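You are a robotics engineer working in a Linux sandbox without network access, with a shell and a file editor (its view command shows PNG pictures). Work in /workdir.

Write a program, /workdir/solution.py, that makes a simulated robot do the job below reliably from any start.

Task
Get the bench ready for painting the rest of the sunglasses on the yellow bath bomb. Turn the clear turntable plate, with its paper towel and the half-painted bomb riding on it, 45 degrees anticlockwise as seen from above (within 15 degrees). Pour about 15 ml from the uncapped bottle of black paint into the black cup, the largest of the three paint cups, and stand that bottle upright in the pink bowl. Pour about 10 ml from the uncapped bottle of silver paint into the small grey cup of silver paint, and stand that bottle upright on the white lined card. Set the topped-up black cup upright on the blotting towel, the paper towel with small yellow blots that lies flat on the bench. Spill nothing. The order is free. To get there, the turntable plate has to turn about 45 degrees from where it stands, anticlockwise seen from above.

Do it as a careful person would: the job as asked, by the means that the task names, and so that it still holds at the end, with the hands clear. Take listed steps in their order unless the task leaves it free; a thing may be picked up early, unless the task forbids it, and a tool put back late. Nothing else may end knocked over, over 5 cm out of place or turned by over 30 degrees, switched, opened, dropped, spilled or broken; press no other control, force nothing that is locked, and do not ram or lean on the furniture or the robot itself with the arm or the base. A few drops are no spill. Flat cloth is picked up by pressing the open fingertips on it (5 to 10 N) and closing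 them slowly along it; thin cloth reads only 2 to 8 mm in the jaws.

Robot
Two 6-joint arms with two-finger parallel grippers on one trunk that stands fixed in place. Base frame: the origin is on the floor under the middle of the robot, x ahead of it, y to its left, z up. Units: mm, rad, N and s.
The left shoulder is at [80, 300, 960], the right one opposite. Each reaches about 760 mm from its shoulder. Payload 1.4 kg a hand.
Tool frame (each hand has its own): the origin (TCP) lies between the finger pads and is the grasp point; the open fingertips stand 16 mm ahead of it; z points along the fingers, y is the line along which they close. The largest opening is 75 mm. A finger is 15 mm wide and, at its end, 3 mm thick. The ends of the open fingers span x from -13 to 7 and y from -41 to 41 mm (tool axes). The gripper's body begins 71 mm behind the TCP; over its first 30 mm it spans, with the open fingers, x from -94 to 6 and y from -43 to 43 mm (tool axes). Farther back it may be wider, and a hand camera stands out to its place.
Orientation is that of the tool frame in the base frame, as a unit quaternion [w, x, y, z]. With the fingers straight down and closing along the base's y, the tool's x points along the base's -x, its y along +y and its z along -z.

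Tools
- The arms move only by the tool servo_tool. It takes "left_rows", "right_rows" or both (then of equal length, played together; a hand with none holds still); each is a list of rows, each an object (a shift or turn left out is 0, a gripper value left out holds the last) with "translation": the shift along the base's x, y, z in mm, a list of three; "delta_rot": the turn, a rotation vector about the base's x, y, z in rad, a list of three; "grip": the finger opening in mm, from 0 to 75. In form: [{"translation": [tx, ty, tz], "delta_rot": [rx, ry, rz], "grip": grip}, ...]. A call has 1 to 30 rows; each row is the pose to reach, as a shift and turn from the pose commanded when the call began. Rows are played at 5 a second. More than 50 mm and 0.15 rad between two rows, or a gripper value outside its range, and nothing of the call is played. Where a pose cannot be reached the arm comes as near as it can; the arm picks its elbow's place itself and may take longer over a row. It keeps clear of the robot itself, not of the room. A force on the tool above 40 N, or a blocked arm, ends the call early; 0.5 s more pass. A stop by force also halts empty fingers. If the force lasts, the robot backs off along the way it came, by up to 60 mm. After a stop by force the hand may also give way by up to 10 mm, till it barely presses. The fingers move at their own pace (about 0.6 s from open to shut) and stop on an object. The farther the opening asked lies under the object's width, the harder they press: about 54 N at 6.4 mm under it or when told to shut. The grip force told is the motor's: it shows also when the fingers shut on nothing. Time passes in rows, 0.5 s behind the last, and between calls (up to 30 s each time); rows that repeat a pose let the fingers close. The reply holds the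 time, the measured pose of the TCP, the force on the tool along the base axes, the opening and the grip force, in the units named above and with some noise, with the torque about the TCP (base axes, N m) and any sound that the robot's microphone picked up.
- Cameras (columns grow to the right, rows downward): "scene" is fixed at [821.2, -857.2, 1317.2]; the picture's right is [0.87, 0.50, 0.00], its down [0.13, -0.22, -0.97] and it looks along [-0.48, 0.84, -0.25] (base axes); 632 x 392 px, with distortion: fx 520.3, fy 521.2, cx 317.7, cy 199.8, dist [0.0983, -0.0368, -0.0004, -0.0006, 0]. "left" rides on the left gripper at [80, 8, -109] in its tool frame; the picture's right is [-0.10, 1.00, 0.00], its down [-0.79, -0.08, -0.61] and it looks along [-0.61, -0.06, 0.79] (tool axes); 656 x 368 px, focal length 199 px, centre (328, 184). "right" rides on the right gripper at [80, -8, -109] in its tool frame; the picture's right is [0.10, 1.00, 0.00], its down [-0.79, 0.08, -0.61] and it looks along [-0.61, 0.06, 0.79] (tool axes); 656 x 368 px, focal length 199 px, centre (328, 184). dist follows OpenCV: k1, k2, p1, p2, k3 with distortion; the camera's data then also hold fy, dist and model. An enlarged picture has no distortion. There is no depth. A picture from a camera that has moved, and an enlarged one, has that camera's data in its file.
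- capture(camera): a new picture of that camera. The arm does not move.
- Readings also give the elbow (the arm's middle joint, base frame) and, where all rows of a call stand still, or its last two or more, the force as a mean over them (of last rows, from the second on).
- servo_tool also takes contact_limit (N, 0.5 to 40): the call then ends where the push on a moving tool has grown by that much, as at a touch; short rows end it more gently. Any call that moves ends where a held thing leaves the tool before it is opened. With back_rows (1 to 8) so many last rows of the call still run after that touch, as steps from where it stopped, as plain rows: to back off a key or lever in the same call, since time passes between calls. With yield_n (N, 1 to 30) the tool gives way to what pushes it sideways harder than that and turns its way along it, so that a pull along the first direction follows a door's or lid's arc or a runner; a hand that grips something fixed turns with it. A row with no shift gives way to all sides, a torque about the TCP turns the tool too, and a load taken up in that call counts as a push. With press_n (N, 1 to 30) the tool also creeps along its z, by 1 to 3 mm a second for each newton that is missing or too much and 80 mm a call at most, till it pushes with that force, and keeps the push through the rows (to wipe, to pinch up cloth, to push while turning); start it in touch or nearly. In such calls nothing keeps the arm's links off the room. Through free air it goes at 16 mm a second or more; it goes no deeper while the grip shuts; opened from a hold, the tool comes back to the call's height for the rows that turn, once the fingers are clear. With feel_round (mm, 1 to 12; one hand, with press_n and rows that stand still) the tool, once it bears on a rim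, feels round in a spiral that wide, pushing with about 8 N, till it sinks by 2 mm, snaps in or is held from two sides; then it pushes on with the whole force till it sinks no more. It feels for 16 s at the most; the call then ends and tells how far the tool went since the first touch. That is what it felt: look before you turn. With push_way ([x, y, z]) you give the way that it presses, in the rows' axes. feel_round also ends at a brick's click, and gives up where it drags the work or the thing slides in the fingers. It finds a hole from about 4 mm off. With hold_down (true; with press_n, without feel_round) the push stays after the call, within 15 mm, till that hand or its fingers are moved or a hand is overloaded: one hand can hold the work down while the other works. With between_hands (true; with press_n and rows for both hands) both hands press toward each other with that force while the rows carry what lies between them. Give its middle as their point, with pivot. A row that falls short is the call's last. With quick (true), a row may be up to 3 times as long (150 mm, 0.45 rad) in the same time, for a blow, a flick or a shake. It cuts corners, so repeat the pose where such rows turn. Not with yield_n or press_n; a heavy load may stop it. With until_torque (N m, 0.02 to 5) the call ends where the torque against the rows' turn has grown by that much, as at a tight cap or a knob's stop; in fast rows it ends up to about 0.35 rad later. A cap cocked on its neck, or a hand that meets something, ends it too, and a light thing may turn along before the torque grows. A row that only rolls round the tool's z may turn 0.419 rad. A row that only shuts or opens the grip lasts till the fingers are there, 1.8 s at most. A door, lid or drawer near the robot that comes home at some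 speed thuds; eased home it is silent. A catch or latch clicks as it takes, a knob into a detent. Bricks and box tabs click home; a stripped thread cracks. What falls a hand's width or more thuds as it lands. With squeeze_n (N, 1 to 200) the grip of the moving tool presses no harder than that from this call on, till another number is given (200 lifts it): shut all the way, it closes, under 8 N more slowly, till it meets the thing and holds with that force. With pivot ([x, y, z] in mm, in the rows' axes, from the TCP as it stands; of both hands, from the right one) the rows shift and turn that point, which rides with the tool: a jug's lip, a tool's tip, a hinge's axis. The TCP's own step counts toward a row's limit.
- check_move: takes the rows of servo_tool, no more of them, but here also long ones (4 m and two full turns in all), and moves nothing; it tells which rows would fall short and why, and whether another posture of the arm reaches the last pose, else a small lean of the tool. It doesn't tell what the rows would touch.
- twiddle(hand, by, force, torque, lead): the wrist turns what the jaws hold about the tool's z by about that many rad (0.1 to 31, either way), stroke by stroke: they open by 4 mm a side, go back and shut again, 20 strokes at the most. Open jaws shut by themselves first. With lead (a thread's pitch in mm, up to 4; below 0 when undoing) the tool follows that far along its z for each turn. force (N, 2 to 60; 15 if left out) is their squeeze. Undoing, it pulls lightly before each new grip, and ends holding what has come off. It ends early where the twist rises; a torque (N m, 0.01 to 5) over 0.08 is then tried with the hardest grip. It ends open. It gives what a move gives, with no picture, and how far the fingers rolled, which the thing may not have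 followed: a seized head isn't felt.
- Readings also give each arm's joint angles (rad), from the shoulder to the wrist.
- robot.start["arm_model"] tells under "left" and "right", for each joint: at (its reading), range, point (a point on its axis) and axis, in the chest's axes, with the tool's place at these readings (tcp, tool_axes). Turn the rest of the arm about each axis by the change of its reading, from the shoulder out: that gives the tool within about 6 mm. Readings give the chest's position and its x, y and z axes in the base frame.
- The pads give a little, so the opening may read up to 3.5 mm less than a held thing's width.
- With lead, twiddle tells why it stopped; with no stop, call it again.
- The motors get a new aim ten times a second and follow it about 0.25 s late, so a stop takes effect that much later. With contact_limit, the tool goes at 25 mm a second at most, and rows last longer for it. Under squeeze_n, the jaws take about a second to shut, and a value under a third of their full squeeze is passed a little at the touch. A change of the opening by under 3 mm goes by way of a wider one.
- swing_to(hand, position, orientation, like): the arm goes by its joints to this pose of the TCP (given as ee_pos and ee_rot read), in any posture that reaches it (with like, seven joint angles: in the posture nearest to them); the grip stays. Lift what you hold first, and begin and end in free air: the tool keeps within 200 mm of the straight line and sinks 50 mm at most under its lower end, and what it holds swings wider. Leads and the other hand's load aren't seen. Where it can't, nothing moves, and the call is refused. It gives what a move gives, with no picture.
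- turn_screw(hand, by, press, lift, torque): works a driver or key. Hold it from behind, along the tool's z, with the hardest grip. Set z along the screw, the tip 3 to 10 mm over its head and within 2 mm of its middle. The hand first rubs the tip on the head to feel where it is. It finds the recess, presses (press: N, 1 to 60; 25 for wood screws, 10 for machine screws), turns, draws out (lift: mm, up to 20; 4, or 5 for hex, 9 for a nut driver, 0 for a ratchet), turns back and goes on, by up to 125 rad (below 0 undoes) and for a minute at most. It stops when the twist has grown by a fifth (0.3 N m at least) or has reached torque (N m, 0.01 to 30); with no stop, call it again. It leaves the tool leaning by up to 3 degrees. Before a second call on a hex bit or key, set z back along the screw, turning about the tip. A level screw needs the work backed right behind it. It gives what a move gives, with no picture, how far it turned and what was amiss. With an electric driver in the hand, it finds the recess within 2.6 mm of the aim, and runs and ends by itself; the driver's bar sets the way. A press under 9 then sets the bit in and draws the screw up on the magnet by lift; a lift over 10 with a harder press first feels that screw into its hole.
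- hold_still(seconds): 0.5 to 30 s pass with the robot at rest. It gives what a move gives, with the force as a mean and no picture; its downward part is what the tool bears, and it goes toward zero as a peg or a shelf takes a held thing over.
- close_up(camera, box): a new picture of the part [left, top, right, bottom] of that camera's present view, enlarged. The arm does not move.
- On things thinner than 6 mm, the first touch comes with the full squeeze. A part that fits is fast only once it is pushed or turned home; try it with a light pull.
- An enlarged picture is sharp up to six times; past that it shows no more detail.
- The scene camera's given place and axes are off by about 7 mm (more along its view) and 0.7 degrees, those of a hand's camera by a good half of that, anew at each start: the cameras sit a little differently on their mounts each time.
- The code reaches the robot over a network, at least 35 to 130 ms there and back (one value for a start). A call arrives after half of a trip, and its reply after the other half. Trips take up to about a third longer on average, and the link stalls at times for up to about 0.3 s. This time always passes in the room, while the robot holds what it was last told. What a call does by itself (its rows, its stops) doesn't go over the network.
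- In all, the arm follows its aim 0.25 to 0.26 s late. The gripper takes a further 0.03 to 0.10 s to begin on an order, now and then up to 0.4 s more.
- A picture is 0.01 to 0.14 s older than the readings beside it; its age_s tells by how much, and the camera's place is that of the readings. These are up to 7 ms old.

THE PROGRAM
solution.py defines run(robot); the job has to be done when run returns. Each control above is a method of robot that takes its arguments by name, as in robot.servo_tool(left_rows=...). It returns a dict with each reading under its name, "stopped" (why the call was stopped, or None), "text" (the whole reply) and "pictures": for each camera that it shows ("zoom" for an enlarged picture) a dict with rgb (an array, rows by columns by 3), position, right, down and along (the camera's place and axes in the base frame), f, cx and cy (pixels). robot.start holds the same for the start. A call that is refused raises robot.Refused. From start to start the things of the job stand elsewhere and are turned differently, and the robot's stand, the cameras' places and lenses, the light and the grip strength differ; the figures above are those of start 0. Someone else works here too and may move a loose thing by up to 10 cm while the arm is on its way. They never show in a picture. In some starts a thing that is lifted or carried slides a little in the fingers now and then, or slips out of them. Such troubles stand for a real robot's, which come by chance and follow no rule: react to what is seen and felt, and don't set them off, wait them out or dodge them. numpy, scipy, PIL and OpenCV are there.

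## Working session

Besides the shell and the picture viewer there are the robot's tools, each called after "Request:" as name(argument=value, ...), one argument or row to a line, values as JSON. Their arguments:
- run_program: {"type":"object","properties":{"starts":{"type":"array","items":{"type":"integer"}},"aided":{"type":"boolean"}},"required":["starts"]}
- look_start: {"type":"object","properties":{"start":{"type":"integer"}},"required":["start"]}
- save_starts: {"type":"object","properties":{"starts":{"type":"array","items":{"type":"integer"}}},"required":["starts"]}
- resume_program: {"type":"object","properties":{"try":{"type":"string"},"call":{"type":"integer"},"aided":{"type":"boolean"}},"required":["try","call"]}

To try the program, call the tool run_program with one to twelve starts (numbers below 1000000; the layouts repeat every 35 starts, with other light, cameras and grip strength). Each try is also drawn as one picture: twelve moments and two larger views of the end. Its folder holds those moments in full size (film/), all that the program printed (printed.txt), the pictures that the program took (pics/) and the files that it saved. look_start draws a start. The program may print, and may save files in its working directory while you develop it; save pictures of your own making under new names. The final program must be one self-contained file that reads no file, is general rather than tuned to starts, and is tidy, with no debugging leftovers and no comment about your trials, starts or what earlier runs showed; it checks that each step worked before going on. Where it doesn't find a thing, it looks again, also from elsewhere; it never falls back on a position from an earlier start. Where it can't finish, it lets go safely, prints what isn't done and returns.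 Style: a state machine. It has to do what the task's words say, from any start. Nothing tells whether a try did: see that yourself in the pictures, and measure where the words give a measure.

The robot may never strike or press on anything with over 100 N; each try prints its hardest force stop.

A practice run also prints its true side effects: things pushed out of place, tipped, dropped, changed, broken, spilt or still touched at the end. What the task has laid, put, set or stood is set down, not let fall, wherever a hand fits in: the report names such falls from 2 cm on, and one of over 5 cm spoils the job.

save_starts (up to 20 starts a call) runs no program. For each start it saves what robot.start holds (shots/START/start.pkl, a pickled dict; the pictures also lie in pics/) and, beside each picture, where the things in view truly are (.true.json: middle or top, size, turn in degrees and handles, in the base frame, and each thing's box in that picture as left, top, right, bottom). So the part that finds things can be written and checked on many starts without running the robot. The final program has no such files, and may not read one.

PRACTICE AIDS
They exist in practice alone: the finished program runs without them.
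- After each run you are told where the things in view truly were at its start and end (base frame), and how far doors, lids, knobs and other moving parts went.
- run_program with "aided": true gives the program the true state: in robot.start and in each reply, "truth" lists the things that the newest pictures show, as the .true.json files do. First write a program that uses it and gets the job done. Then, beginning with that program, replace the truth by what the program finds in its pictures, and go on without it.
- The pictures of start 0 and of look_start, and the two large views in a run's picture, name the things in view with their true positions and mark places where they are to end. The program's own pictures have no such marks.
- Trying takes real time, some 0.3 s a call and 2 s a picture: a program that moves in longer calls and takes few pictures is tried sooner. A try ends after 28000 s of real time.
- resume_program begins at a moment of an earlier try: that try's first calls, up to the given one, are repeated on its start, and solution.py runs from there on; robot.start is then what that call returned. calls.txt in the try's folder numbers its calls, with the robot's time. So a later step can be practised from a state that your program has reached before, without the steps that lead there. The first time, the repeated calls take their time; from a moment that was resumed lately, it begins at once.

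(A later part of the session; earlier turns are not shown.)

```bash
cd /workdir; wc -l src/*; cat build.sh
```

```text
  218 src/p1_geometry.py
  228 src/p2_views.py
  336 src/p3_find.py
  245 src/p4_plan.py
  220 src/p5_arm.py
  202 src/p6_eyes.py
  336 src/p7_job.py
 1785 total
#!/bin/bash
# ./build.sh [extra dev files...]  -> solution.py ; no args = final build
cd /workdir; cat src/p[1-9]*.py "$@" > solution.py; python3 -m py_compile solution.py && wc -l solution.py; rm -rf __pycache__
```

```bash
cd /workdir; cat src/p1*.py src/p2*.py
```

```text
"""Gets the bench ready for painting: two pours, two bottles and a cup put away, one plate turned.

The mottled bench top is mapped first. Every later picture is placed on that map, which tells
where its camera, and so the hand, truly is. A state machine then works through the job.
"""
import enum
import functools
import itertools
from dataclasses import dataclass

import cv2
import numpy as np
from scipy import ndimage
from scipy.optimize import least_squares
from scipy.spatial.transform import Rotation

BENCH = 900.0
OPEN = 75.0
HANDS = {"left": 1.0, "right": -1.0}
DEG = np.pi / 180
UP = np.array([0.0, 0.0, 1.0])


class Trouble(Exception):
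    """A step could not be carried out."""


class Moved(Trouble):
    """Something no longer stands where the plan took it to be."""


class NoRoom(Trouble):
    """No way was found that is within reach and clear of everything."""


# ---------------------------------------------------------------- poses

def turn(axis, angle):
    """Poses (4 x 4) that turn about the x, y or z axis."""
    angle = np.asarray(angle, float)
    i, j = {"x": (1, 2), "y": (2, 0), "z": (0, 1)}[axis]
    out = np.tile(np.eye(4), angle.shape + (1, 1))
    out[..., i, i] = out[..., j, j] = np.cos(angle)
    out[..., j, i] = np.sin(angle)
    out[..., i, j] = -np.sin(angle)
    return out


def shift(x, y, z):
    """Poses (4 x 4) that shift."""
    way = np.stack(np.broadcast_arrays(x, y, z), -1)
    out = np.tile(np.eye(4), way.shape[:-1] + (1, 1))
    out[..., :3, 3] = way
    return out


def carry(pose, points):
    """Points of a pose's own frame, in the outer frame."""
    return np.asarray(points) @ np.swapaxes(pose[..., :3, :3], -1, -2) + pose[..., None, :3, 3]


def nudge(pose, step):
    """The pose after a shift and a turn about its own origin, both in the outer axes."""
    out = pose.copy()
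    out[:3, :3] = Rotation.from_rotvec(step[3:]).as_matrix() @ pose[:3, :3]
    out[:3, 3] += step[:3]
    return out


def step_between(a, b):
    """The nudge that takes pose a to pose b."""
    spin = Rotation.from_matrix(b[..., :3, :3] @ np.swapaxes(a[..., :3, :3], -1, -2))
    return np.concatenate([b[..., :3, 3] - a[..., :3, 3], spin.as_rotvec()], -1)


def straight(*poses, spacing=6.0):
    """Closely spaced poses along straight lines through the given ones."""
    out = [poses[0]]
    for a, b in zip(poses, poses[1:]):
        step = step_between(a, b)
        count = int(max(norm(step[:3]), 150 * norm(step[3:])) / spacing) + 1
        out += [nudge(a, step * (k + 1) / count) for k in range(count)]
    return np.array(out)


def norm(vectors):
    return np.linalg.norm(vectors, axis=-1)


def lean(pose):
    """The angle between a pose's z axis and the vertical."""
    return np.arccos(np.clip(pose[..., 2, 2], -1, 1))


def yaw(pose):
    return np.arctan2(pose[1, 0], pose[0, 0])


def levelled(poses, most=0.0):
    """The poses turned the shortest way, about their origins, till they lean by no more than the most."""
    axis = np.cross(poses[..., :3, 2], UP)
    spin = Rotation.from_rotvec(axis * (np.maximum(lean(poses) - most, 0) / (norm(axis) + 1e-12))[..., None])
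    out = poses.copy()
    out[..., :3, :3] = spin.as_matrix() @ poses[..., :3, :3]
    return out


def wrapped(angle, period=2 * np.pi):
    return (angle + period / 2) % period - period / 2


def circle(radius, z=0.0, count=32):
    angle = np.arange(count) * 2 * np.pi / count
    return np.stack([radius * np.cos(angle), radius * np.sin(angle), np.full(count, z)], -1)


def combinations(*axes):
    """One flat array for each axis, together running through all their combinations."""
    return [a.ravel() for a in np.meshgrid(*axes, indexing="ij")]


# ---------------------------------------------------------------- the arm's build

UPPER_ARM, FOREARM, WRIST_LINK = 264.0, (245.0, 60.0), 74.0
FINGERS_DOWN = np.diag([-1.0, 1.0, -1.0, 1.0])
WRIST_TO_TCP = np.array([44.0, 0.0, 166.3])
JOINT_LOW = np.array([-1.6, -1.0, -1.12, -3.1, -1.536, -2.059])
JOINT_HIGH = np.array([1.6, 2.059, 1.48, -0.035, 1.536, 2.059])


def joints_of(hand, reply):
    """Six joint angles, zero with the forearm level and the fingers down, alike for both arms."""
    q, side = reply[hand + "_joint angles"], HANDS[hand]
    return np.array([-side * q[0], q[1], q[3] - np.pi / 2, q[4] - np.pi / 2,
                     side * (q[5] - np.pi / 2), side * q[6]])


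def links(base, q):
    """The poses of upper arm, forearm, wrist and tool, for an arm that stands on the pose base."""
    q = np.moveaxis(np.asarray(q, float), -1, 0)
    upper = base @ turn("z", q[0]) @ shift(20, 0, 0) @ turn("y", q[1])
    fore = upper @ shift(0, 0, UPPER_ARM) @ turn("y", q[2])
    wrist = fore @ shift(FOREARM[0], 0, FOREARM[1]) @ turn("y", q[3]) @ shift(0, 0, -WRIST_LINK)
    tool = wrist @ turn("x", q[4]) @ turn("z", q[5]) @ (FINGERS_DOWN @ shift(*WRIST_TO_TCP))
    return upper, fore, wrist, tool


def tool_pose(base, q):
    return links(base, q)[3]


def solve_joints(base, pose):
    """Joint angles for tool poses. Out of reach, the elbow comes out beyond its limit."""
    pose = np.linalg.inv(base) @ pose
    wrist = pose[..., :3, 3] - pose[..., :3, :3] @ WRIST_TO_TCP
    heading = np.arctan2(wrist[..., 1], wrist[..., 0])
    m = turn("z", -heading) @ pose @ FINGERS_DOWN
    pitch = np.arctan2(m[..., 0, 2], m[..., 2, 2])
    out = norm(wrist[..., :2]) - 20 + WRIST_LINK * np.sin(pitch)
    up = wrist[..., 2] + WRIST_LINK * np.cos(pitch)
    span = np.hypot(out, up)
    cosine = (UPPER_ARM ** 2 + span ** 2 - np.hypot(*FOREARM) ** 2) / (2 * UPPER_ARM * span)
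    shoulder = np.arctan2(out, up) - np.arccos(np.clip(cosine, -1, 1))
    fore = np.arctan2(out - UPPER_ARM * np.sin(shoulder),
                      up - UPPER_ARM * np.cos(shoulder)) - np.arctan2(*FOREARM)
    return np.stack([heading, shoulder, fore - shoulder, pitch - fore,
                     -np.arcsin(np.clip(m[..., 1, 2], -1, 1)),
                     np.arctan2(m[..., 1, 0], m[..., 1, 1])], -1)


def joint_room(q):
    """How far the joints are from their nearest limit."""
    return np.minimum(q - JOINT_LOW, JOINT_HIGH - q).min(-1)


def joint_line(*postures, spacing=0.025):
    """Closely spaced postures along straight lines through the given ones."""
    out = [np.array(postures[:1], float)]
    for a, b in zip(postures, postures[1:]):
        count = int(np.abs(np.subtract(b, a) * [1, 1, 1, 0.6, 0.5, 0.4]).max() / spacing) + 2
        out.append(np.linspace(a, b, count)[1:])
    return np.concatenate(out)


# Bodies are sets of balls, each a row of x, y, z and radius.
FINGER = np.array([(x, thick / 2, z, thick / 2)
                   for z, back, front, thick in [(14, -4, 5, 4), (7, -11, 5, 5), (0, -19, 5, 6),
                                                 (-9, -27, 4, 8), (-19, -34, 2, 12),
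                                                 (-31, -42, 0, 16), (-44, -55, -2, 22),
                                                 (-58, -83, -3, 26)]
                   for x in np.linspace(back, front, int((front - back) / max(9, thick)) + 2)])
PALM = np.array([(x, y, -73, 14) for x in (-83, -57, -31, -5) for y in (-32, -11, 11, 32)], float)
PALM_FACE = np.array([(x, y, -61.3) for x in (-94, 6) for y in (-43, 43)])
BARREL = np.array([(-44, 0, z, 31) for z in (-100, -125, -150, -175)] + [(-83, 0, -97, 16)], float)
ARM_LINKS = [np.array([(0, 0, z, 45) for z in range(66, 265, 66)], float),
             np.array([(x, 0, 58, 40) for x in range(0, 246, 49)], float),
             np.array([(45, 0, 0, 34), (70, 0, 0, 36), (60, 0, 25, 32)], float)]


def carry_balls(pose, balls):
    centres = carry(pose, balls[:, :3])
    return np.concatenate([centres, np.broadcast_to(balls[:, 3:], centres.shape[:-1] + (1,))], -1)


def finger_balls(opening):
    return [(FINGER + [0, opening / 2, 0, 0]) * [1, side, 1, 1] for side in (1, -1)]


def arm_parts(base, q, opening, mount):
    """The arm as a list of convex parts. The last two are the camera's stalk and the camera."""
    camera = mount[:3, 3] - 13 * mount[:3, 2]
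    stalk = np.c_[np.linspace([-10, 0, camera[2]], camera, 6)[:-1], np.full(5, 8.0)]
    *arm, tool = links(base, q)
    gripper = finger_balls(opening) + [PALM, BARREL, stalk, np.r_[camera, 19.0][None]]
    return ([carry_balls(pose, part) for pose, part in zip(arm, ARM_LINKS)]
            + [carry_balls(tool, part) for part in gripper])


# ---------------------------------------------------------------- pictures and the bench map

def blur(image, sigma):
    return cv2.GaussianBlur(image, (0, 0), sigma)


def camera_pose(picture):
    pose = shift(*picture["position"])
    axes = np.array([picture["right"], picture["down"], picture["along"]]).T
    pose[:3, :3] = Rotation.from_matrix(axes).as_matrix()
    return pose


class Grid:
    """Level points in rows (along x) and columns (along y)."""

    def __init__(self, low, high, cell):
        self.low, self.cell = np.array(low, float), cell
        x, y = np.meshgrid(*(np.arange(a, b, cell) for a, b in zip(low, high)), indexing="ij")
        self.xy = np.stack([x, y], -1)
        self.shape = x.shape

    @classmethod
    def around(cls, centre, reach, cell):
        return cls(centre[:2] - reach, centre[:2] + reach, cell)


BENCH_GRID = Grid((290, -850), (980, 750), 1.5)


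class View:
    """A picture without distortion, and the pose of the camera that took it."""

    def __init__(self, picture, pose=None):
        self.rgb, self.f = picture["rgb"], picture["f"]
        self.centre = np.array([picture["cx"], picture["cy"]]) - 0.5
        self.lens = np.array([[self.f, 0, self.centre[0]], [0, self.f, self.centre[1]], [0, 0, 1]])
        self.free = np.ones(self.rgb.shape[:2], np.float32)
        if "dist" in picture:
            lens = self.lens.copy()
            lens[1, 1] = picture["fy"]
            self.rgb, self.free = (cv2.undistort(a, lens, np.array(picture["dist"], float), None, self.lens)
                                   for a in (self.rgb, self.free))
        self.size = np.array(self.free.shape[::-1])
        self.pose = camera_pose(picture) if pose is None else pose
        self.expected = self.pose
        red, green, blue = np.moveaxis(np.log(self.rgb.astype(np.float32) + 6), -1, 0)
        self.tones = np.dstack([(red + green + blue) / 3, red - green, green - blue])
        self.bench_tone = np.zeros(3, np.float32)
        self.located = False

    @property
    def eye(self):
        return self.pose[:3, 3]

    def project(self, points):
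        local = (points - self.eye) @ self.pose[:3, :3]
        depth = local[..., 2:]
        return np.where(depth > 5, local[..., :2] / np.maximum(depth, 5) * self.f + self.centre, -1e4)

    def rays(self, pixels):
        """Directions in the camera's own axes."""
        return np.concatenate([(pixels - self.centre) / self.f, np.ones(pixels.shape[:-1] + (1,))], -1)

    def at_pixels(self, image, pixels):
        pixels = pixels.astype(np.float32)
        flat = cv2.remap(image, pixels.reshape(-1, pixels.shape[-2], 2), None, cv2.INTER_LINEAR)
        return flat.reshape(pixels.shape[:-1] + image.shape[2:])

    def at_points(self, image, points):
        return self.at_pixels(image, self.project(points))

    def from_above(self, image, grid, z):
        """The image as it would lie on the level plane at height z."""
        plane = np.array([[0, grid.cell, grid.low[0] - self.eye[0]],
                          [grid.cell, 0, grid.low[1] - self.eye[1]], [0, 0, z - self.eye[2]]])
        warp = self.lens @ self.pose[:3, :3].T @ plane
        out = cv2.warpPerspective(image, warp, grid.shape[::-1], flags=cv2.INTER_LINEAR | cv2.WARP_INVERSE_MAP)
        rows, columns = np.ogrid[:grid.shape[0], :grid.shape[1]]
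        out[warp[2, 0] * columns < 5 - warp[2, 2] - warp[2, 1] * rows] = 0
        return out

    def outline(self, points):
        """The convex outline, in pixels, of those of the points that lie ahead."""
        pixels = self.project(points)
        pixels = pixels[pixels[:, 0] != -1e4].astype(np.float32)
        return cv2.convexHull(pixels)[:, 0] if len(pixels) > 2 else pixels

    def cover(self, mask, points, value=0):
        outline = self.outline(points)
        if len(outline) > 2:
            cv2.fillConvexPoly(mask, np.round(outline).astype(np.int32), value)

    def hide(self, balls):
        """Marks what lies behind a convex set of balls as not seen."""
        ways = np.array([w for w in itertools.product((-1, 0, 1), repeat=3) if any(w)], float)
        skin = balls[:, None, :3] + (balls[:, None, 3:] + 1) * ways / norm(ways)[:, None]
        self.cover(self.free, skin.reshape(-1, 3))

    def texture(self):
        """The bench top's mottle from above, and where it shows. Also learns the bench's colour."""
        tones = self.from_above(self.tones, BENCH_GRID, BENCH)
        seen = self.from_above(self.free, BENCH_GRID, BENCH) > 0.99
        seen &= norm(BENCH_GRID.xy - self.eye[:2]) < 4.5 * (self.eye[2] - BENCH)
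        if seen.sum() < 1000:
            return np.zeros((2,) + BENCH_GRID.shape, np.float32)
        smooth = blur(tones, 1.0)
        sample = smooth[seen][::5]
        self.bench_tone = np.median(sample[sample[:, 0] > np.percentile(sample[:, 0], 75) - 0.4], 0)
        off = smooth - self.bench_tone
        bench = seen & (np.abs(off[..., 0] + 0.05) < 0.5) & (np.abs(off[..., 1:]).max(-1) < 0.075)
        bench = cv2.erode(bench.astype(np.float32), np.ones((7, 7)))
        grey = tones[..., 0] * bench
        fine, coarse = (blur(grey, s) / (blur(bench, s) + 1e-6) for s in (0.9, 3.5))
        mottle = (fine - coarse) * bench
        return mottle / (np.sqrt(blur(mottle ** 2, 8) / (blur(bench, 8) + 1e-6)) + 1e-3), bench

    def bare(self):
        """Which pixels have the colour of the bare bench."""
        off = blur(self.tones, 0.7) - self.bench_tone
        bare = (off[..., 0] > -0.6) & (off[..., 0] < 0.45) & (np.abs(off[..., 1:]).max(-1) < 0.07)
        return bare.astype(np.float32)

    def rays_to(self, spots):
        """Directions, in the camera's own axes, to spots (x, y) of the bench."""
        return (np.c_[spots, np.full(len(spots), BENCH)] - self.eye) @ self.pose[:3, :3]

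    def landing(self, rays):
        """Where rays meet the bench, and how these spots move with a nudge of the camera."""
        ways = rays @ self.pose[:3, :3].T
        ways = ways * (BENCH - self.eye[2]) / ways[:, 2:]
        slide = np.concatenate([np.tile(np.eye(2), (len(ways), 1, 1)), -ways[:, :2, None] / ways[:, 2:, None]], -1)
        return (self.eye + ways)[:, :2], np.concatenate([slide, np.cross(ways[:, None], slide)], -1)


def match_textures(first, second, reach, count, half=18):
    """Pairs of bench spots that look alike in two textures, at most reach cells apart."""
    (a, a_shown), (b, b_shown) = first, second
    width = 2 * half + 1
    share = cv2.blur(a_shown, (width, width))
    usable = (share > 0.6) & (cv2.blur(b_shown, (width, width)) > 0.5)
    stride = max(10, int(np.sqrt(usable.sum() / count)))
    b = np.pad(b, reach)
    pairs = []
    for i, j in np.argwhere(usable[half:-half:stride, half:-half:stride]) * stride:
        score = cv2.matchTemplate(b[i:i + width + 2 * reach, j:j + width + 2 * reach],
                                  a[i:i + width, j:j + width], cv2.TM_CCORR)
        m, n = np.unravel_index(score.argmax(), score.shape)
        if score[m, n] > 0.28 * width ** 2 * share[i + half, j + half] and 0 < min(m, n) <= max(m, n) < 2 * reach:
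            peak = np.array([m + vertex(*score[m - 1:m + 2, n]), n + vertex(*score[m, n - 1:n + 2])])
            spot = BENCH_GRID.xy[i + half, j + half]
            pairs.append([spot, spot + (peak - reach) * BENCH_GRID.cell])
    return np.array(pairs).reshape(-1, 2, 2)


def vertex(before, at, after):
    """Where the parabola through three evenly spaced values peaks, from the middle one."""
    return (before - after) / (2 * min(before + after - 2 * at, -1e-9))


POSE_PRIOR = np.repeat([1 / 10.0, 1 / (3 * DEG)], 3) ** 2


def adjust_together(views, ties):
    """Moves the cameras till tied rays meet on the bench. Returns each view's count of good ties."""
    size = 6 * len(views)
    heights = np.tile([0, 0, 1.0, 0, 0, 0], len(views))
    for scale in (20, 10, 5, 3, 2, 1.5, 1, 1, 0.7, 0.7):
        weights = np.tile(POSE_PRIOR, len(views))
        matrix = np.diag(weights) + 100 * np.outer(heights, heights)
        slope = weights * np.concatenate([step_between(v.expected, v.pose) for v in views])
        good = np.zeros(len(views))
        for i, j, rays_i, rays_j in ties:
            (a, move_a), (b, move_b) = views[i].landing(rays_i), views[j].landing(rays_j)
            weight = 1 / (scale + norm(a - b) ** 2 / scale) ** 2
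            move = np.concatenate([move_a, -move_b], -1)
            index = np.r_[6 * i:6 * i + 6, 6 * j:6 * j + 6]
            matrix[np.ix_(index, index)] += np.einsum("n,nka,nkb->ab", weight, move, move)
            slope[index] += np.einsum("n,nka,nk->a", weight, move, a - b)
            good[[i, j]] += (norm(a - b) < 1.2).sum()
        for view, step in zip(views, np.linalg.solve(matrix, -slope).reshape(-1, 6)):
            view.pose = nudge(view.pose, step)
    return good


def register(views):
    """Brings a set of views into agreement about the bench top."""
    for reach in (44, 10, 4):
        textures = [view.texture() for view in views]
        ties = []
        for i, j in itertools.combinations(range(len(views)), 2):
            pairs = match_textures(textures[i], textures[j], reach, 45)
            if len(pairs) >= 4:
                ties.append((i, j, views[i].rays_to(pairs[:, 0]), views[j].rays_to(pairs[:, 1])))
        for view, good in zip(views, adjust_together(views, ties)):
            view.located = good >= 30


class BenchMap:
    """The mottle of the bench top, by which later pictures are placed."""

    def __init__(self, views):
        mottle, count = (sum(part) for part in zip(*(view.texture() for view in views)))
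        self.texture = mottle / np.maximum(count, 1) ** 0.85, np.minimum(count, 1)

    def locate(self, view):
        """Corrects the view's pose, if it shows enough of the bench."""
        for reach in (16, 4):
            pairs = match_textures(view.texture(), self.texture, reach, 130)
            if len(pairs) < 15:
                view.pose = view.expected
                return
            rays = view.rays_to(pairs[:, 0])
            for scale in (8, 4, 2, 1, 0.6, 0.6):
                spots, move = view.landing(rays)
                miss = spots - pairs[:, 1]
                weight = 1 / (scale + norm(miss) ** 2 / scale) ** 2
                matrix = np.diag(10 * POSE_PRIOR) + np.einsum("n,nka,nkb->ab", weight, move, move)
                slope = (10 * POSE_PRIOR * step_between(view.expected, view.pose)
                         + np.einsum("n,nka,nk->a", weight, move, miss))
                view.pose = nudge(view.pose, np.linalg.solve(matrix, -slope))
        change = step_between(view.expected, view.pose)
        view.located = ((norm(miss) < 1).sum() >= max(15, 0.4 * len(miss))
                        and norm(change[:3]) < 15 and norm(change[3:]) < 4 * DEG)
        if not view.located:
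            view.pose = view.expected
```

```bash
cd /workdir; cat src/p3*.py
```

```text
# ---------------------------------------------------------------- finding things

# Weights on a view's tones (brightness, red over green, green over blue): 1 is a clear contrast.
GREY, WHITE, BRIGHT = (-1.5, -2.2, -2.2), (2.2, -3.0, -3.0), (6.0, 0.0, 0.0)
PAINT, PINK, YELLOW = (-2.5, -2.5, -2.5), (0.0, 8.0, -8.0), (0.0, 0.0, 3.0)


@dataclass(eq=False)
class Mark:
    """Points at one height with a tone: an outline if they have normals, else a patch."""
    points: np.ndarray
    tone: tuple
    normals: np.ndarray = None
    gap: float = 3.0
    weight: float = 1.0


def round_mark(radius, z, tone, gap=3.0, weight=1.0, facing=1):
    return Mark(circle(radius, z, 24), tone, circle(facing, 0, 24), gap, weight)


def oblong_mark(length, width, z, centre=(0, 0)):
    corners = np.array([(1, 1), (-1, 1), (-1, -1), (1, -1), (1, 1)]) * (length / 2, width / 2) + centre
    points = np.concatenate([np.linspace(a, b, 15)[1::2] for a, b in zip(corners, corners[1:])])
    normals = np.repeat([(0, 1, 0), (-1, 0, 0), (0, -1, 0), (1, 0, 0)], 7, 0)
    return Mark(np.c_[points, np.full(len(points), z)], WHITE, normals.astype(float), 6.0)


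@dataclass(eq=False)
class Shape:
    """What a kind of thing looks like. The first mark is the outline by which it is measured.
    The body is points where it is not see-through; a share of these may still pass for bare bench.
    The wall is its radius at several heights, the arcs the level edges that show from the side."""
    marks: list = ()
    body: np.ndarray = None
    cell: float = 0.0
    wall: tuple = ()
    hollow: bool = False
    sides: tuple = ()
    floor: float = 0.0
    arcs: tuple = ()
    most_bare: float = 0.15

    @property
    def radius(self):
        return min(self.sides) / 2 if self.sides else max(r for r, _ in self.wall)

    @property
    def height(self):
        return self.wall[-1][1]

    def skin(self):
        if self.sides:
            return self.marks[0].points + 3 * self.marks[0].normals
        return np.concatenate([circle(r + 2, z, 16) for r, z in self.wall])

    def balls(self):
        radii, heights = np.transpose(self.wall)
        centres = np.concatenate([circle(np.interp(z, heights, radii) - 2, z, 10)
                                  for z in np.linspace(2, self.height - 2, int(self.height / 16) + 1)])
        return np.c_[centres, np.full(len(centres), 2.5)]

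    def distances(self):
        """A table of distances to the wall, by height and by distance from the axis."""
        outline = [(0, self.wall[0][1]), *self.wall] + ([] if self.hollow else [(0, self.height)])
        outline = [np.round(outline).astype(np.int32)]
        free = cv2.polylines(np.ones((200, 220), np.uint8), outline, False, 0)
        return ndimage.distance_transform_edt(free if self.hollow else cv2.fillPoly(free, outline, 0))


def cup_shape(foot, rim, height):
    return Shape([round_mark(rim, height - 1, GREY), round_mark(foot, 1, GREY, weight=0.5),
                  Mark(circle(0.75 * rim, height - 1, 12), GREY, weight=0.5)],
                 body=np.r_[circle(rim - 8, height - 6, 16), circle(foot - 4, 6, 16)], cell=2.0,
                 wall=((foot, 0), (rim - 2, height - 2), (rim, height)), arcs=((foot, 0, False), (rim, height, False)))


def sheet_shape(length, width, thickness):
    return Shape([oblong_mark(length, width, thickness / 2), Mark(circle(width / 3, 1, 8), WHITE, weight=0.5)],
                 body=oblong_mark(length - 24, width - 24, 1).points, cell=4.0,
                 sides=(length, width), floor=thickness, most_bare=0.22)


BOTTLE = Shape([round_mark(13.4, 88, BRIGHT, 1.8), round_mark(10, 88, BRIGHT, 1.8, facing=-1),
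                round_mark(18, 3, PAINT, weight=0.7), Mark(circle(10, 8, 8), PAINT, weight=0.7)],
               body=np.r_[circle(12, 8, 12), circle(12, 20, 12)], cell=1.5,
               wall=((18.5, 0), (19.1, 72), (10.5, 87), (13.4, 87.3), (13.4, 89.3), (10.3, 89.5), (10.3, 103)),
               arcs=((18.7, 0.3, False), (13.4, 89.3, False), (13.4, 87.3, True),
                     (10.3, 87.3, False), (10.3, 87.3, True)), most_bare=0.6)
BLACK_CUP, SILVER_CUP = cup_shape(22, 35.2, 36), cup_shape(18.5, 29.2, 27)
CARD, BLOTTER = sheet_shape(127, 76, 2.0), sheet_shape(230, 152, 1.0)
BOWL = Shape([round_mark(58, 49, PINK, 4.0), Mark(circle(40, 49, 12), PINK)], body=circle(47, 40), cell=3.0,
             wall=((22, 4), (38, 12), (49, 25), (55, 38), (58, 51)), hollow=True, floor=7.0)
LID = Shape([round_mark(13.5, 14, WHITE), Mark(circle(8, 14, 8), WHITE)], body=circle(5, 8, 12), cell=2.5,
            wall=((14, 0), (14, 16)), most_bare=0.5)
# The turntable shows by its towel and the bomb. Its origin is the pivot; the towel overhangs at the near end.
TURNTABLE = Shape([oblong_mark(175, 138, 18, (-10, 2.8)), Mark(circle(22, 32, 8), YELLOW, weight=0.5),
                   Mark(circle(34, 33, 24) + [-4, 4, 0], YELLOW, circle(1, 0, 24), 5.0, 0.5)],
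                  body=circle(50, 18), cell=4.0, wall=((120, 0), (120, 21), (45, 22), (45, 55)),
                  sides=(152, 152), most_bare=0.5)


@dataclass(eq=False)
class Thing:
    name: str
    shape: Shape
    pose: np.ndarray
    lost: bool = False
    false_alarms: int = 0

    @property
    def place(self):
        return self.pose[:3, 3]


def toned(view, tone):
    return (view.tones - view.bench_tone) @ np.array(tone, np.float32)


def likeness(shape, views, grid, foot=BENCH):
    """How well the shape fits the views at each grid point (0 to 1), and at which turn."""
    pad = int(max(norm(m.points[:, :2]).max() + m.gap for m in shape.marks) / grid.cell) + 2
    rows, columns = grid.shape
    wide = Grid(grid.low - pad * grid.cell, grid.xy[-1, -1] + (pad + 1) * grid.cell, grid.cell)
    yaws = np.arange(-45, 135, 5) * DEG if shape.sides else np.zeros(1)
    total = np.zeros((len(yaws), rows, columns), np.float32)

    def window(image, point):
        i, j = np.round(point[:2] / grid.cell).astype(int) + pad
        return image[i:i + rows, j:j + columns]

    for mark in shape.marks:
        z = foot + mark.points[0, 2]
        layers = [(v.from_above(toned(v, mark.tone), wide, z), v.from_above(v.free, wide, z) > 0.99) for v in views]
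        if shape.sides:
            count = sum(seen for _, seen in layers).astype(np.float32)
            layers = [(sum(np.clip(tone, -0.3, 2) * seen for tone, seen in layers) / np.maximum(count, 1), count > 0)]
        for score, angle in zip(total, yaws):
            fit, shown = np.zeros((2, rows, columns), np.float32)
            gaps = 0 if mark.normals is None else mark.gap * mark.normals
            inner, outer = (carry(turn("z", angle), mark.points + side * gaps) for side in (-1, 1))
            for (tone, seen), (a, b) in itertools.product(layers, zip(inner, outer)):
                both = window(seen, a) & window(seen, b)
                contrast = window(tone, a) - (0 if mark.normals is None else window(tone, b))
                fit += np.clip(contrast, -0.5, 1) * both
                shown += both
            score += mark.weight * fit / (shown + len(inner) * (0.1 + 0.03 * len(layers)))
    return total.max(0) / sum(m.weight for m in shape.marks), yaws[total.argmax(0)]


def search(shape, views, low, high, taken=(), foot=BENCH):
    """The likeliest pose of the shape in a part of the bench, clear of the taken things, and its likeness."""
    grid = Grid(low, high, shape.cell)
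    score, yaws = likeness(shape, views, grid, foot)
    for other in taken:
        score[norm(grid.xy - other.place[:2]) < 0.7 * (other.shape.radius + shape.radius)] = 0
    best = np.unravel_index(score.argmax(), score.shape)
    return shift(*grid.xy[best], foot) @ turn("z", yaws[best]), score[best]


def edge_offsets(view, image, points, normals, reach):
    """For each point, how far along its normal the image falls most, by how much, and if all that shows."""
    along = np.linspace(-reach - 1.5, reach + 1.5, 61)
    lines = points[:, None] + along[:, None] * normals[:, None]
    profile = view.at_points(image, lines)
    fall = -ndimage.gaussian_filter1d(profile, 2.0, axis=1, order=1)
    span = int(1.5 / (along[1] - along[0]))
    at = span + fall[:, span:-span].argmax(1)
    rows = np.arange(len(at))
    return along[at], profile[rows, at - span] - profile[rows, at + span], view.at_points(view.free, lines).min(1) > 0.99


def refine(shape, views, pose):
    """Fits the shape's outline closely. Returns the pose, and the share of the shown outline that agrees."""
    mark = shape.marks[0]
    images = [toned(view, mark.tone) for view in views]
    for reach, scale in ((mark.gap + 1.5, 1.5), (2.5, 0.5)):
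        points, normals = carry(pose, mark.points), mark.normals @ pose[:3, :3].T
        moves = np.c_[normals[:, :2], np.cross(points - pose[:3, 3], normals)[:, 2] / 100]
        offsets, weights, shown = [], [], 0
        for view, image in zip(views, images):
            offset, contrast, seen = edge_offsets(view, image, points, normals, reach)
            across = norm(np.cross(points - view.eye, normals)) / norm(points - view.eye) ** 2
            sharp = np.minimum(view.f * across, 2.5)
            seen &= sharp > 0.3
            offsets.append(offset)
            weights.append(seen * (contrast > 0.25) * sharp)
            shown += seen.sum()
        offsets, weights, moves = np.ravel(offsets), np.ravel(weights), np.tile(moves, (len(views), 1))
        step = np.zeros(3)
        for _ in range(8):
            trust = weights / (1 + ((offsets - moves @ step) / scale) ** 2)
            step = np.linalg.solve(moves.T * trust @ moves + 0.05 * np.eye(3), moves.T @ (trust * offsets))
        pose = nudge(pose, np.r_[step[:2], 0, 0, 0, step[2] / 100])
    agree = ((weights > 0) & (np.abs(offsets - moves @ step) < 0.35 * mark.gap + 0.2)).sum()
    return pose, agree / max(shown, 0.6 * len(points))


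def side_edges(shape, eye):
    """Points and normals of the edges that a round thing shows to an eye beside it, in its own frame."""
    radii, heights = np.transpose(shape.wall)
    z = np.linspace(3, shape.height - 3, 22)
    r = np.interp(z, heights, radii)
    flare = np.clip(np.gradient(r, z), -1, 1)
    rows = [(side * np.arccos(r / norm(eye[:2])), r, z, 1, -flare) for side in (1, -1)]
    rows += [(np.linspace(-1.2, 1.2, 13) + behind * np.pi, radius, height, 0, 1) for radius, height, behind in shape.arcs]
    angle, r, z, out, up = np.concatenate([np.broadcast_arrays(*row) for row in rows], 1)
    angle = angle + np.arctan2(eye[1], eye[0])
    normals = np.c_[out * np.cos(angle), out * np.sin(angle), up]
    return np.c_[r * np.cos(angle), r * np.sin(angle), z], normals / norm(normals)[:, None]


def low_edges(shape, eye):
    """The same, without the edges that the fingers lie against."""
    points, normals = side_edges(shape, eye)
    clear = np.abs(points[:, 1]) < 0.8 * shape.radius
    return points[clear], normals[clear]


def ring_edges(_, eye):
    """The same for the ring round a bottle's neck, which looks alike however the paint lies.
    Through the glass, its far side seems a little higher."""
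    middle = carry(shift(0, 0, 88.3) @ turn("y", -2 * DEG), np.tile(circle(12.1), (2, 1)))
    normals = np.cross(np.cross(UP, middle), middle - eye) * np.repeat([1, -1], len(middle) // 2)[:, None]
    normals /= norm(normals)[:, None]
    return middle + norm(normals * (1.6, 1.6, 1.15))[:, None] * normals, normals


# How far a thing may be off in its own frame: along x, y and z, and in degrees about x and y.
STANDING, HELD = np.array([7, 7, 1.5, 0.3, 0.3]), np.array([5, 0.5, 10, 0.5, 5])


def fit_edges(edges, view, pose, spread):
    """Fits the edges of a round thing to a view from beside it. Returns its pose, and the fit (0 to 1)."""
    seen = view.at_points(view.free, carry(pose, edges[0])[None])[0] > 0.99
    if seen.mean() < 0.3:
        return pose, 0.0
    points, normals = (values[seen] for values in edges)
    tones = np.dstack([blur(view.tones * np.float32([1, 2, 2]), 0.7), view.free])
    chance = np.random.default_rng(0)
    waist = points[:, 2].mean()
    finest = np.clip(np.ptp(points[:, 2]) / 50, 0.42, 0.8)

    def moved(steps):
        x, y, z, roll, pitch = steps.T
        return pose @ shift(x, y, z + waist) @ turn("y", pitch * DEG) @ turn("x", roll * DEG) @ shift(0, 0, -waist)

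    best = np.zeros((1, 5))
    for scale, gap, kept in ((1, 2.6, 60), (0.4, 2, 30), (0.25, 1.5, 30), (0.15, 1.2, 20), (0.08, 1, 10), (0.05, 1, 10)):
        steps = best[chance.integers(len(best), size=2500)]
        steps = np.r_[best, steps + chance.normal(size=steps.shape) * np.maximum(scale * spread, 0.1)]
        inner, outer = (view.at_points(tones, carry(moved(steps), points + side * gap * finest * normals))
                        for side in (-1, 1))
        contrast = norm(inner - outer) * (inner[..., 3] * outer[..., 3] > 0.99)
        fit = np.tanh(contrast / 0.3).mean(1) - 0.05 * np.tanh(steps[:, [0, 4]] ** 2 / 60).sum(1)
        best = steps[np.argsort(-fit)[:kept]]
    return moved(np.median(best, 0)), fit.max()


def bare_share(thing, view):
    """How much of the thing's place looks like the bare bench around it."""
    ring = carry(thing.pose, circle(norm(thing.shape.skin()[:, :2]).max() + 12, 0, 48))[None]
    body = carry(thing.pose, thing.shape.body)[None]
    tones = blur(view.tones, 0.7)
    around = view.at_points(tones, ring)[view.at_points(view.bare() * view.free, ring) > 0.99]
    shown = view.at_points(tones, body)[view.at_points(view.free, body) > 0.99]
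    bench = np.median(around, 0) if len(around) > 3 else view.bench_tone
    return (np.abs(shown - bench) < [0.18, 0.04, 0.04]).all(-1).sum() / (len(shown) + 5)


def inner_radius(cup, z):
    (foot, _), (top, height) = cup.shape.wall[:2]
    return foot - 0.9 + (top - foot) * z / height


def millilitres(cup, level):
    """What a cup holds up to a level."""
    low, high = inner_radius(cup, 0), inner_radius(cup, level)
    return np.pi * level * (low ** 2 + low * high + high ** 2) / 3000


def in_sight(cup, points, eye):
    """Which points on a cup's inner wall face the eye, and show through the cup's mouth."""
    points, ways = points - cup.place, eye - points
    at_rim = points + ways * (cup.shape.height - points[..., 2:]) / ways[..., 2:]
    facing = -(points * ways)[..., :2].sum(-1) / (norm(points[..., :2]) * norm(ways[..., :2]))
    return (facing > 0.3) & (norm(at_rim[..., :2]) < cup.shape.radius - 5)


def paint_level(cup, view):
    """The height of the paint on the cup's far wall, if it shows: the first change of colour from the rim down."""
    heights = np.arange(cup.shape.height - 2.5, 4, -0.1)
    points = cup.place + np.array([circle(inner_radius(cup, z), z, 144) for z in heights])
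    tones = view.at_points(blur(view.tones * np.float32([1, 2, 2]), 1.0), points)
    seen = in_sight(cup, points, view.eye) & (view.at_points(view.free, points) > 0.99)
    change = np.array([norm(np.median(step[both], 0)) if both.sum() > 12 else 0.0
                       for step, both in zip(tones[8:] - tones[:-8], seen[8:] & seen[:-8])])
    first = np.argmax(change > 0.05)
    if first == 0:
        return None
    return heights[8 + np.argmax(change > 0.5 * change[:first + 6].max())]


def paint_darkness(bottle, views):
    """How much darker than the bench the lower part of a bottle looks."""
    points = carry(bottle.pose, circle(8, 8, 8))[None]
    return -np.median(np.concatenate([(v.at_points(v.tones, points)[..., 0] - v.bench_tone[0])
                                      [v.at_points(v.free, points) > 0.99] for v in views]))


CLUTTER_GRID = Grid((200, -900), (930, 900), 6.0)
CLUTTER_LEVELS = BENCH + np.arange(0, 216, 6.0)


def find_clutter(views, things):
    """Cells above the bench that other objects may fill: no view sees through them to bare bench."""
    shape = CLUTTER_GRID.shape + CLUTTER_LEVELS.shape
    empty, filled = np.zeros((2,) + shape)
    for view in views:
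        bare = view.free * view.bare()
        other = view.free - bare
        for thing in things:
            view.cover(other, carry(thing.pose, thing.shape.skin()))
            if thing.shape in (CARD, BLOTTER):
                view.cover(bare, carry(thing.pose, thing.shape.skin()), 1)
        for k, z in enumerate(CLUTTER_LEVELS):
            empty[..., k] += view.from_above(bare, CLUTTER_GRID, z)
            filled[..., k] += view.from_above(other, CLUTTER_GRID, z)
    cells = np.logical_and.accumulate((filled > 1.5) & (empty < 0.5 + 0.12 * filled), -1)
    front = np.argmax((empty[..., 0] > 2 * filled[..., 0] + 1).mean(1) > 0.6)
    cells[:front + 3] = False
    return cells
```

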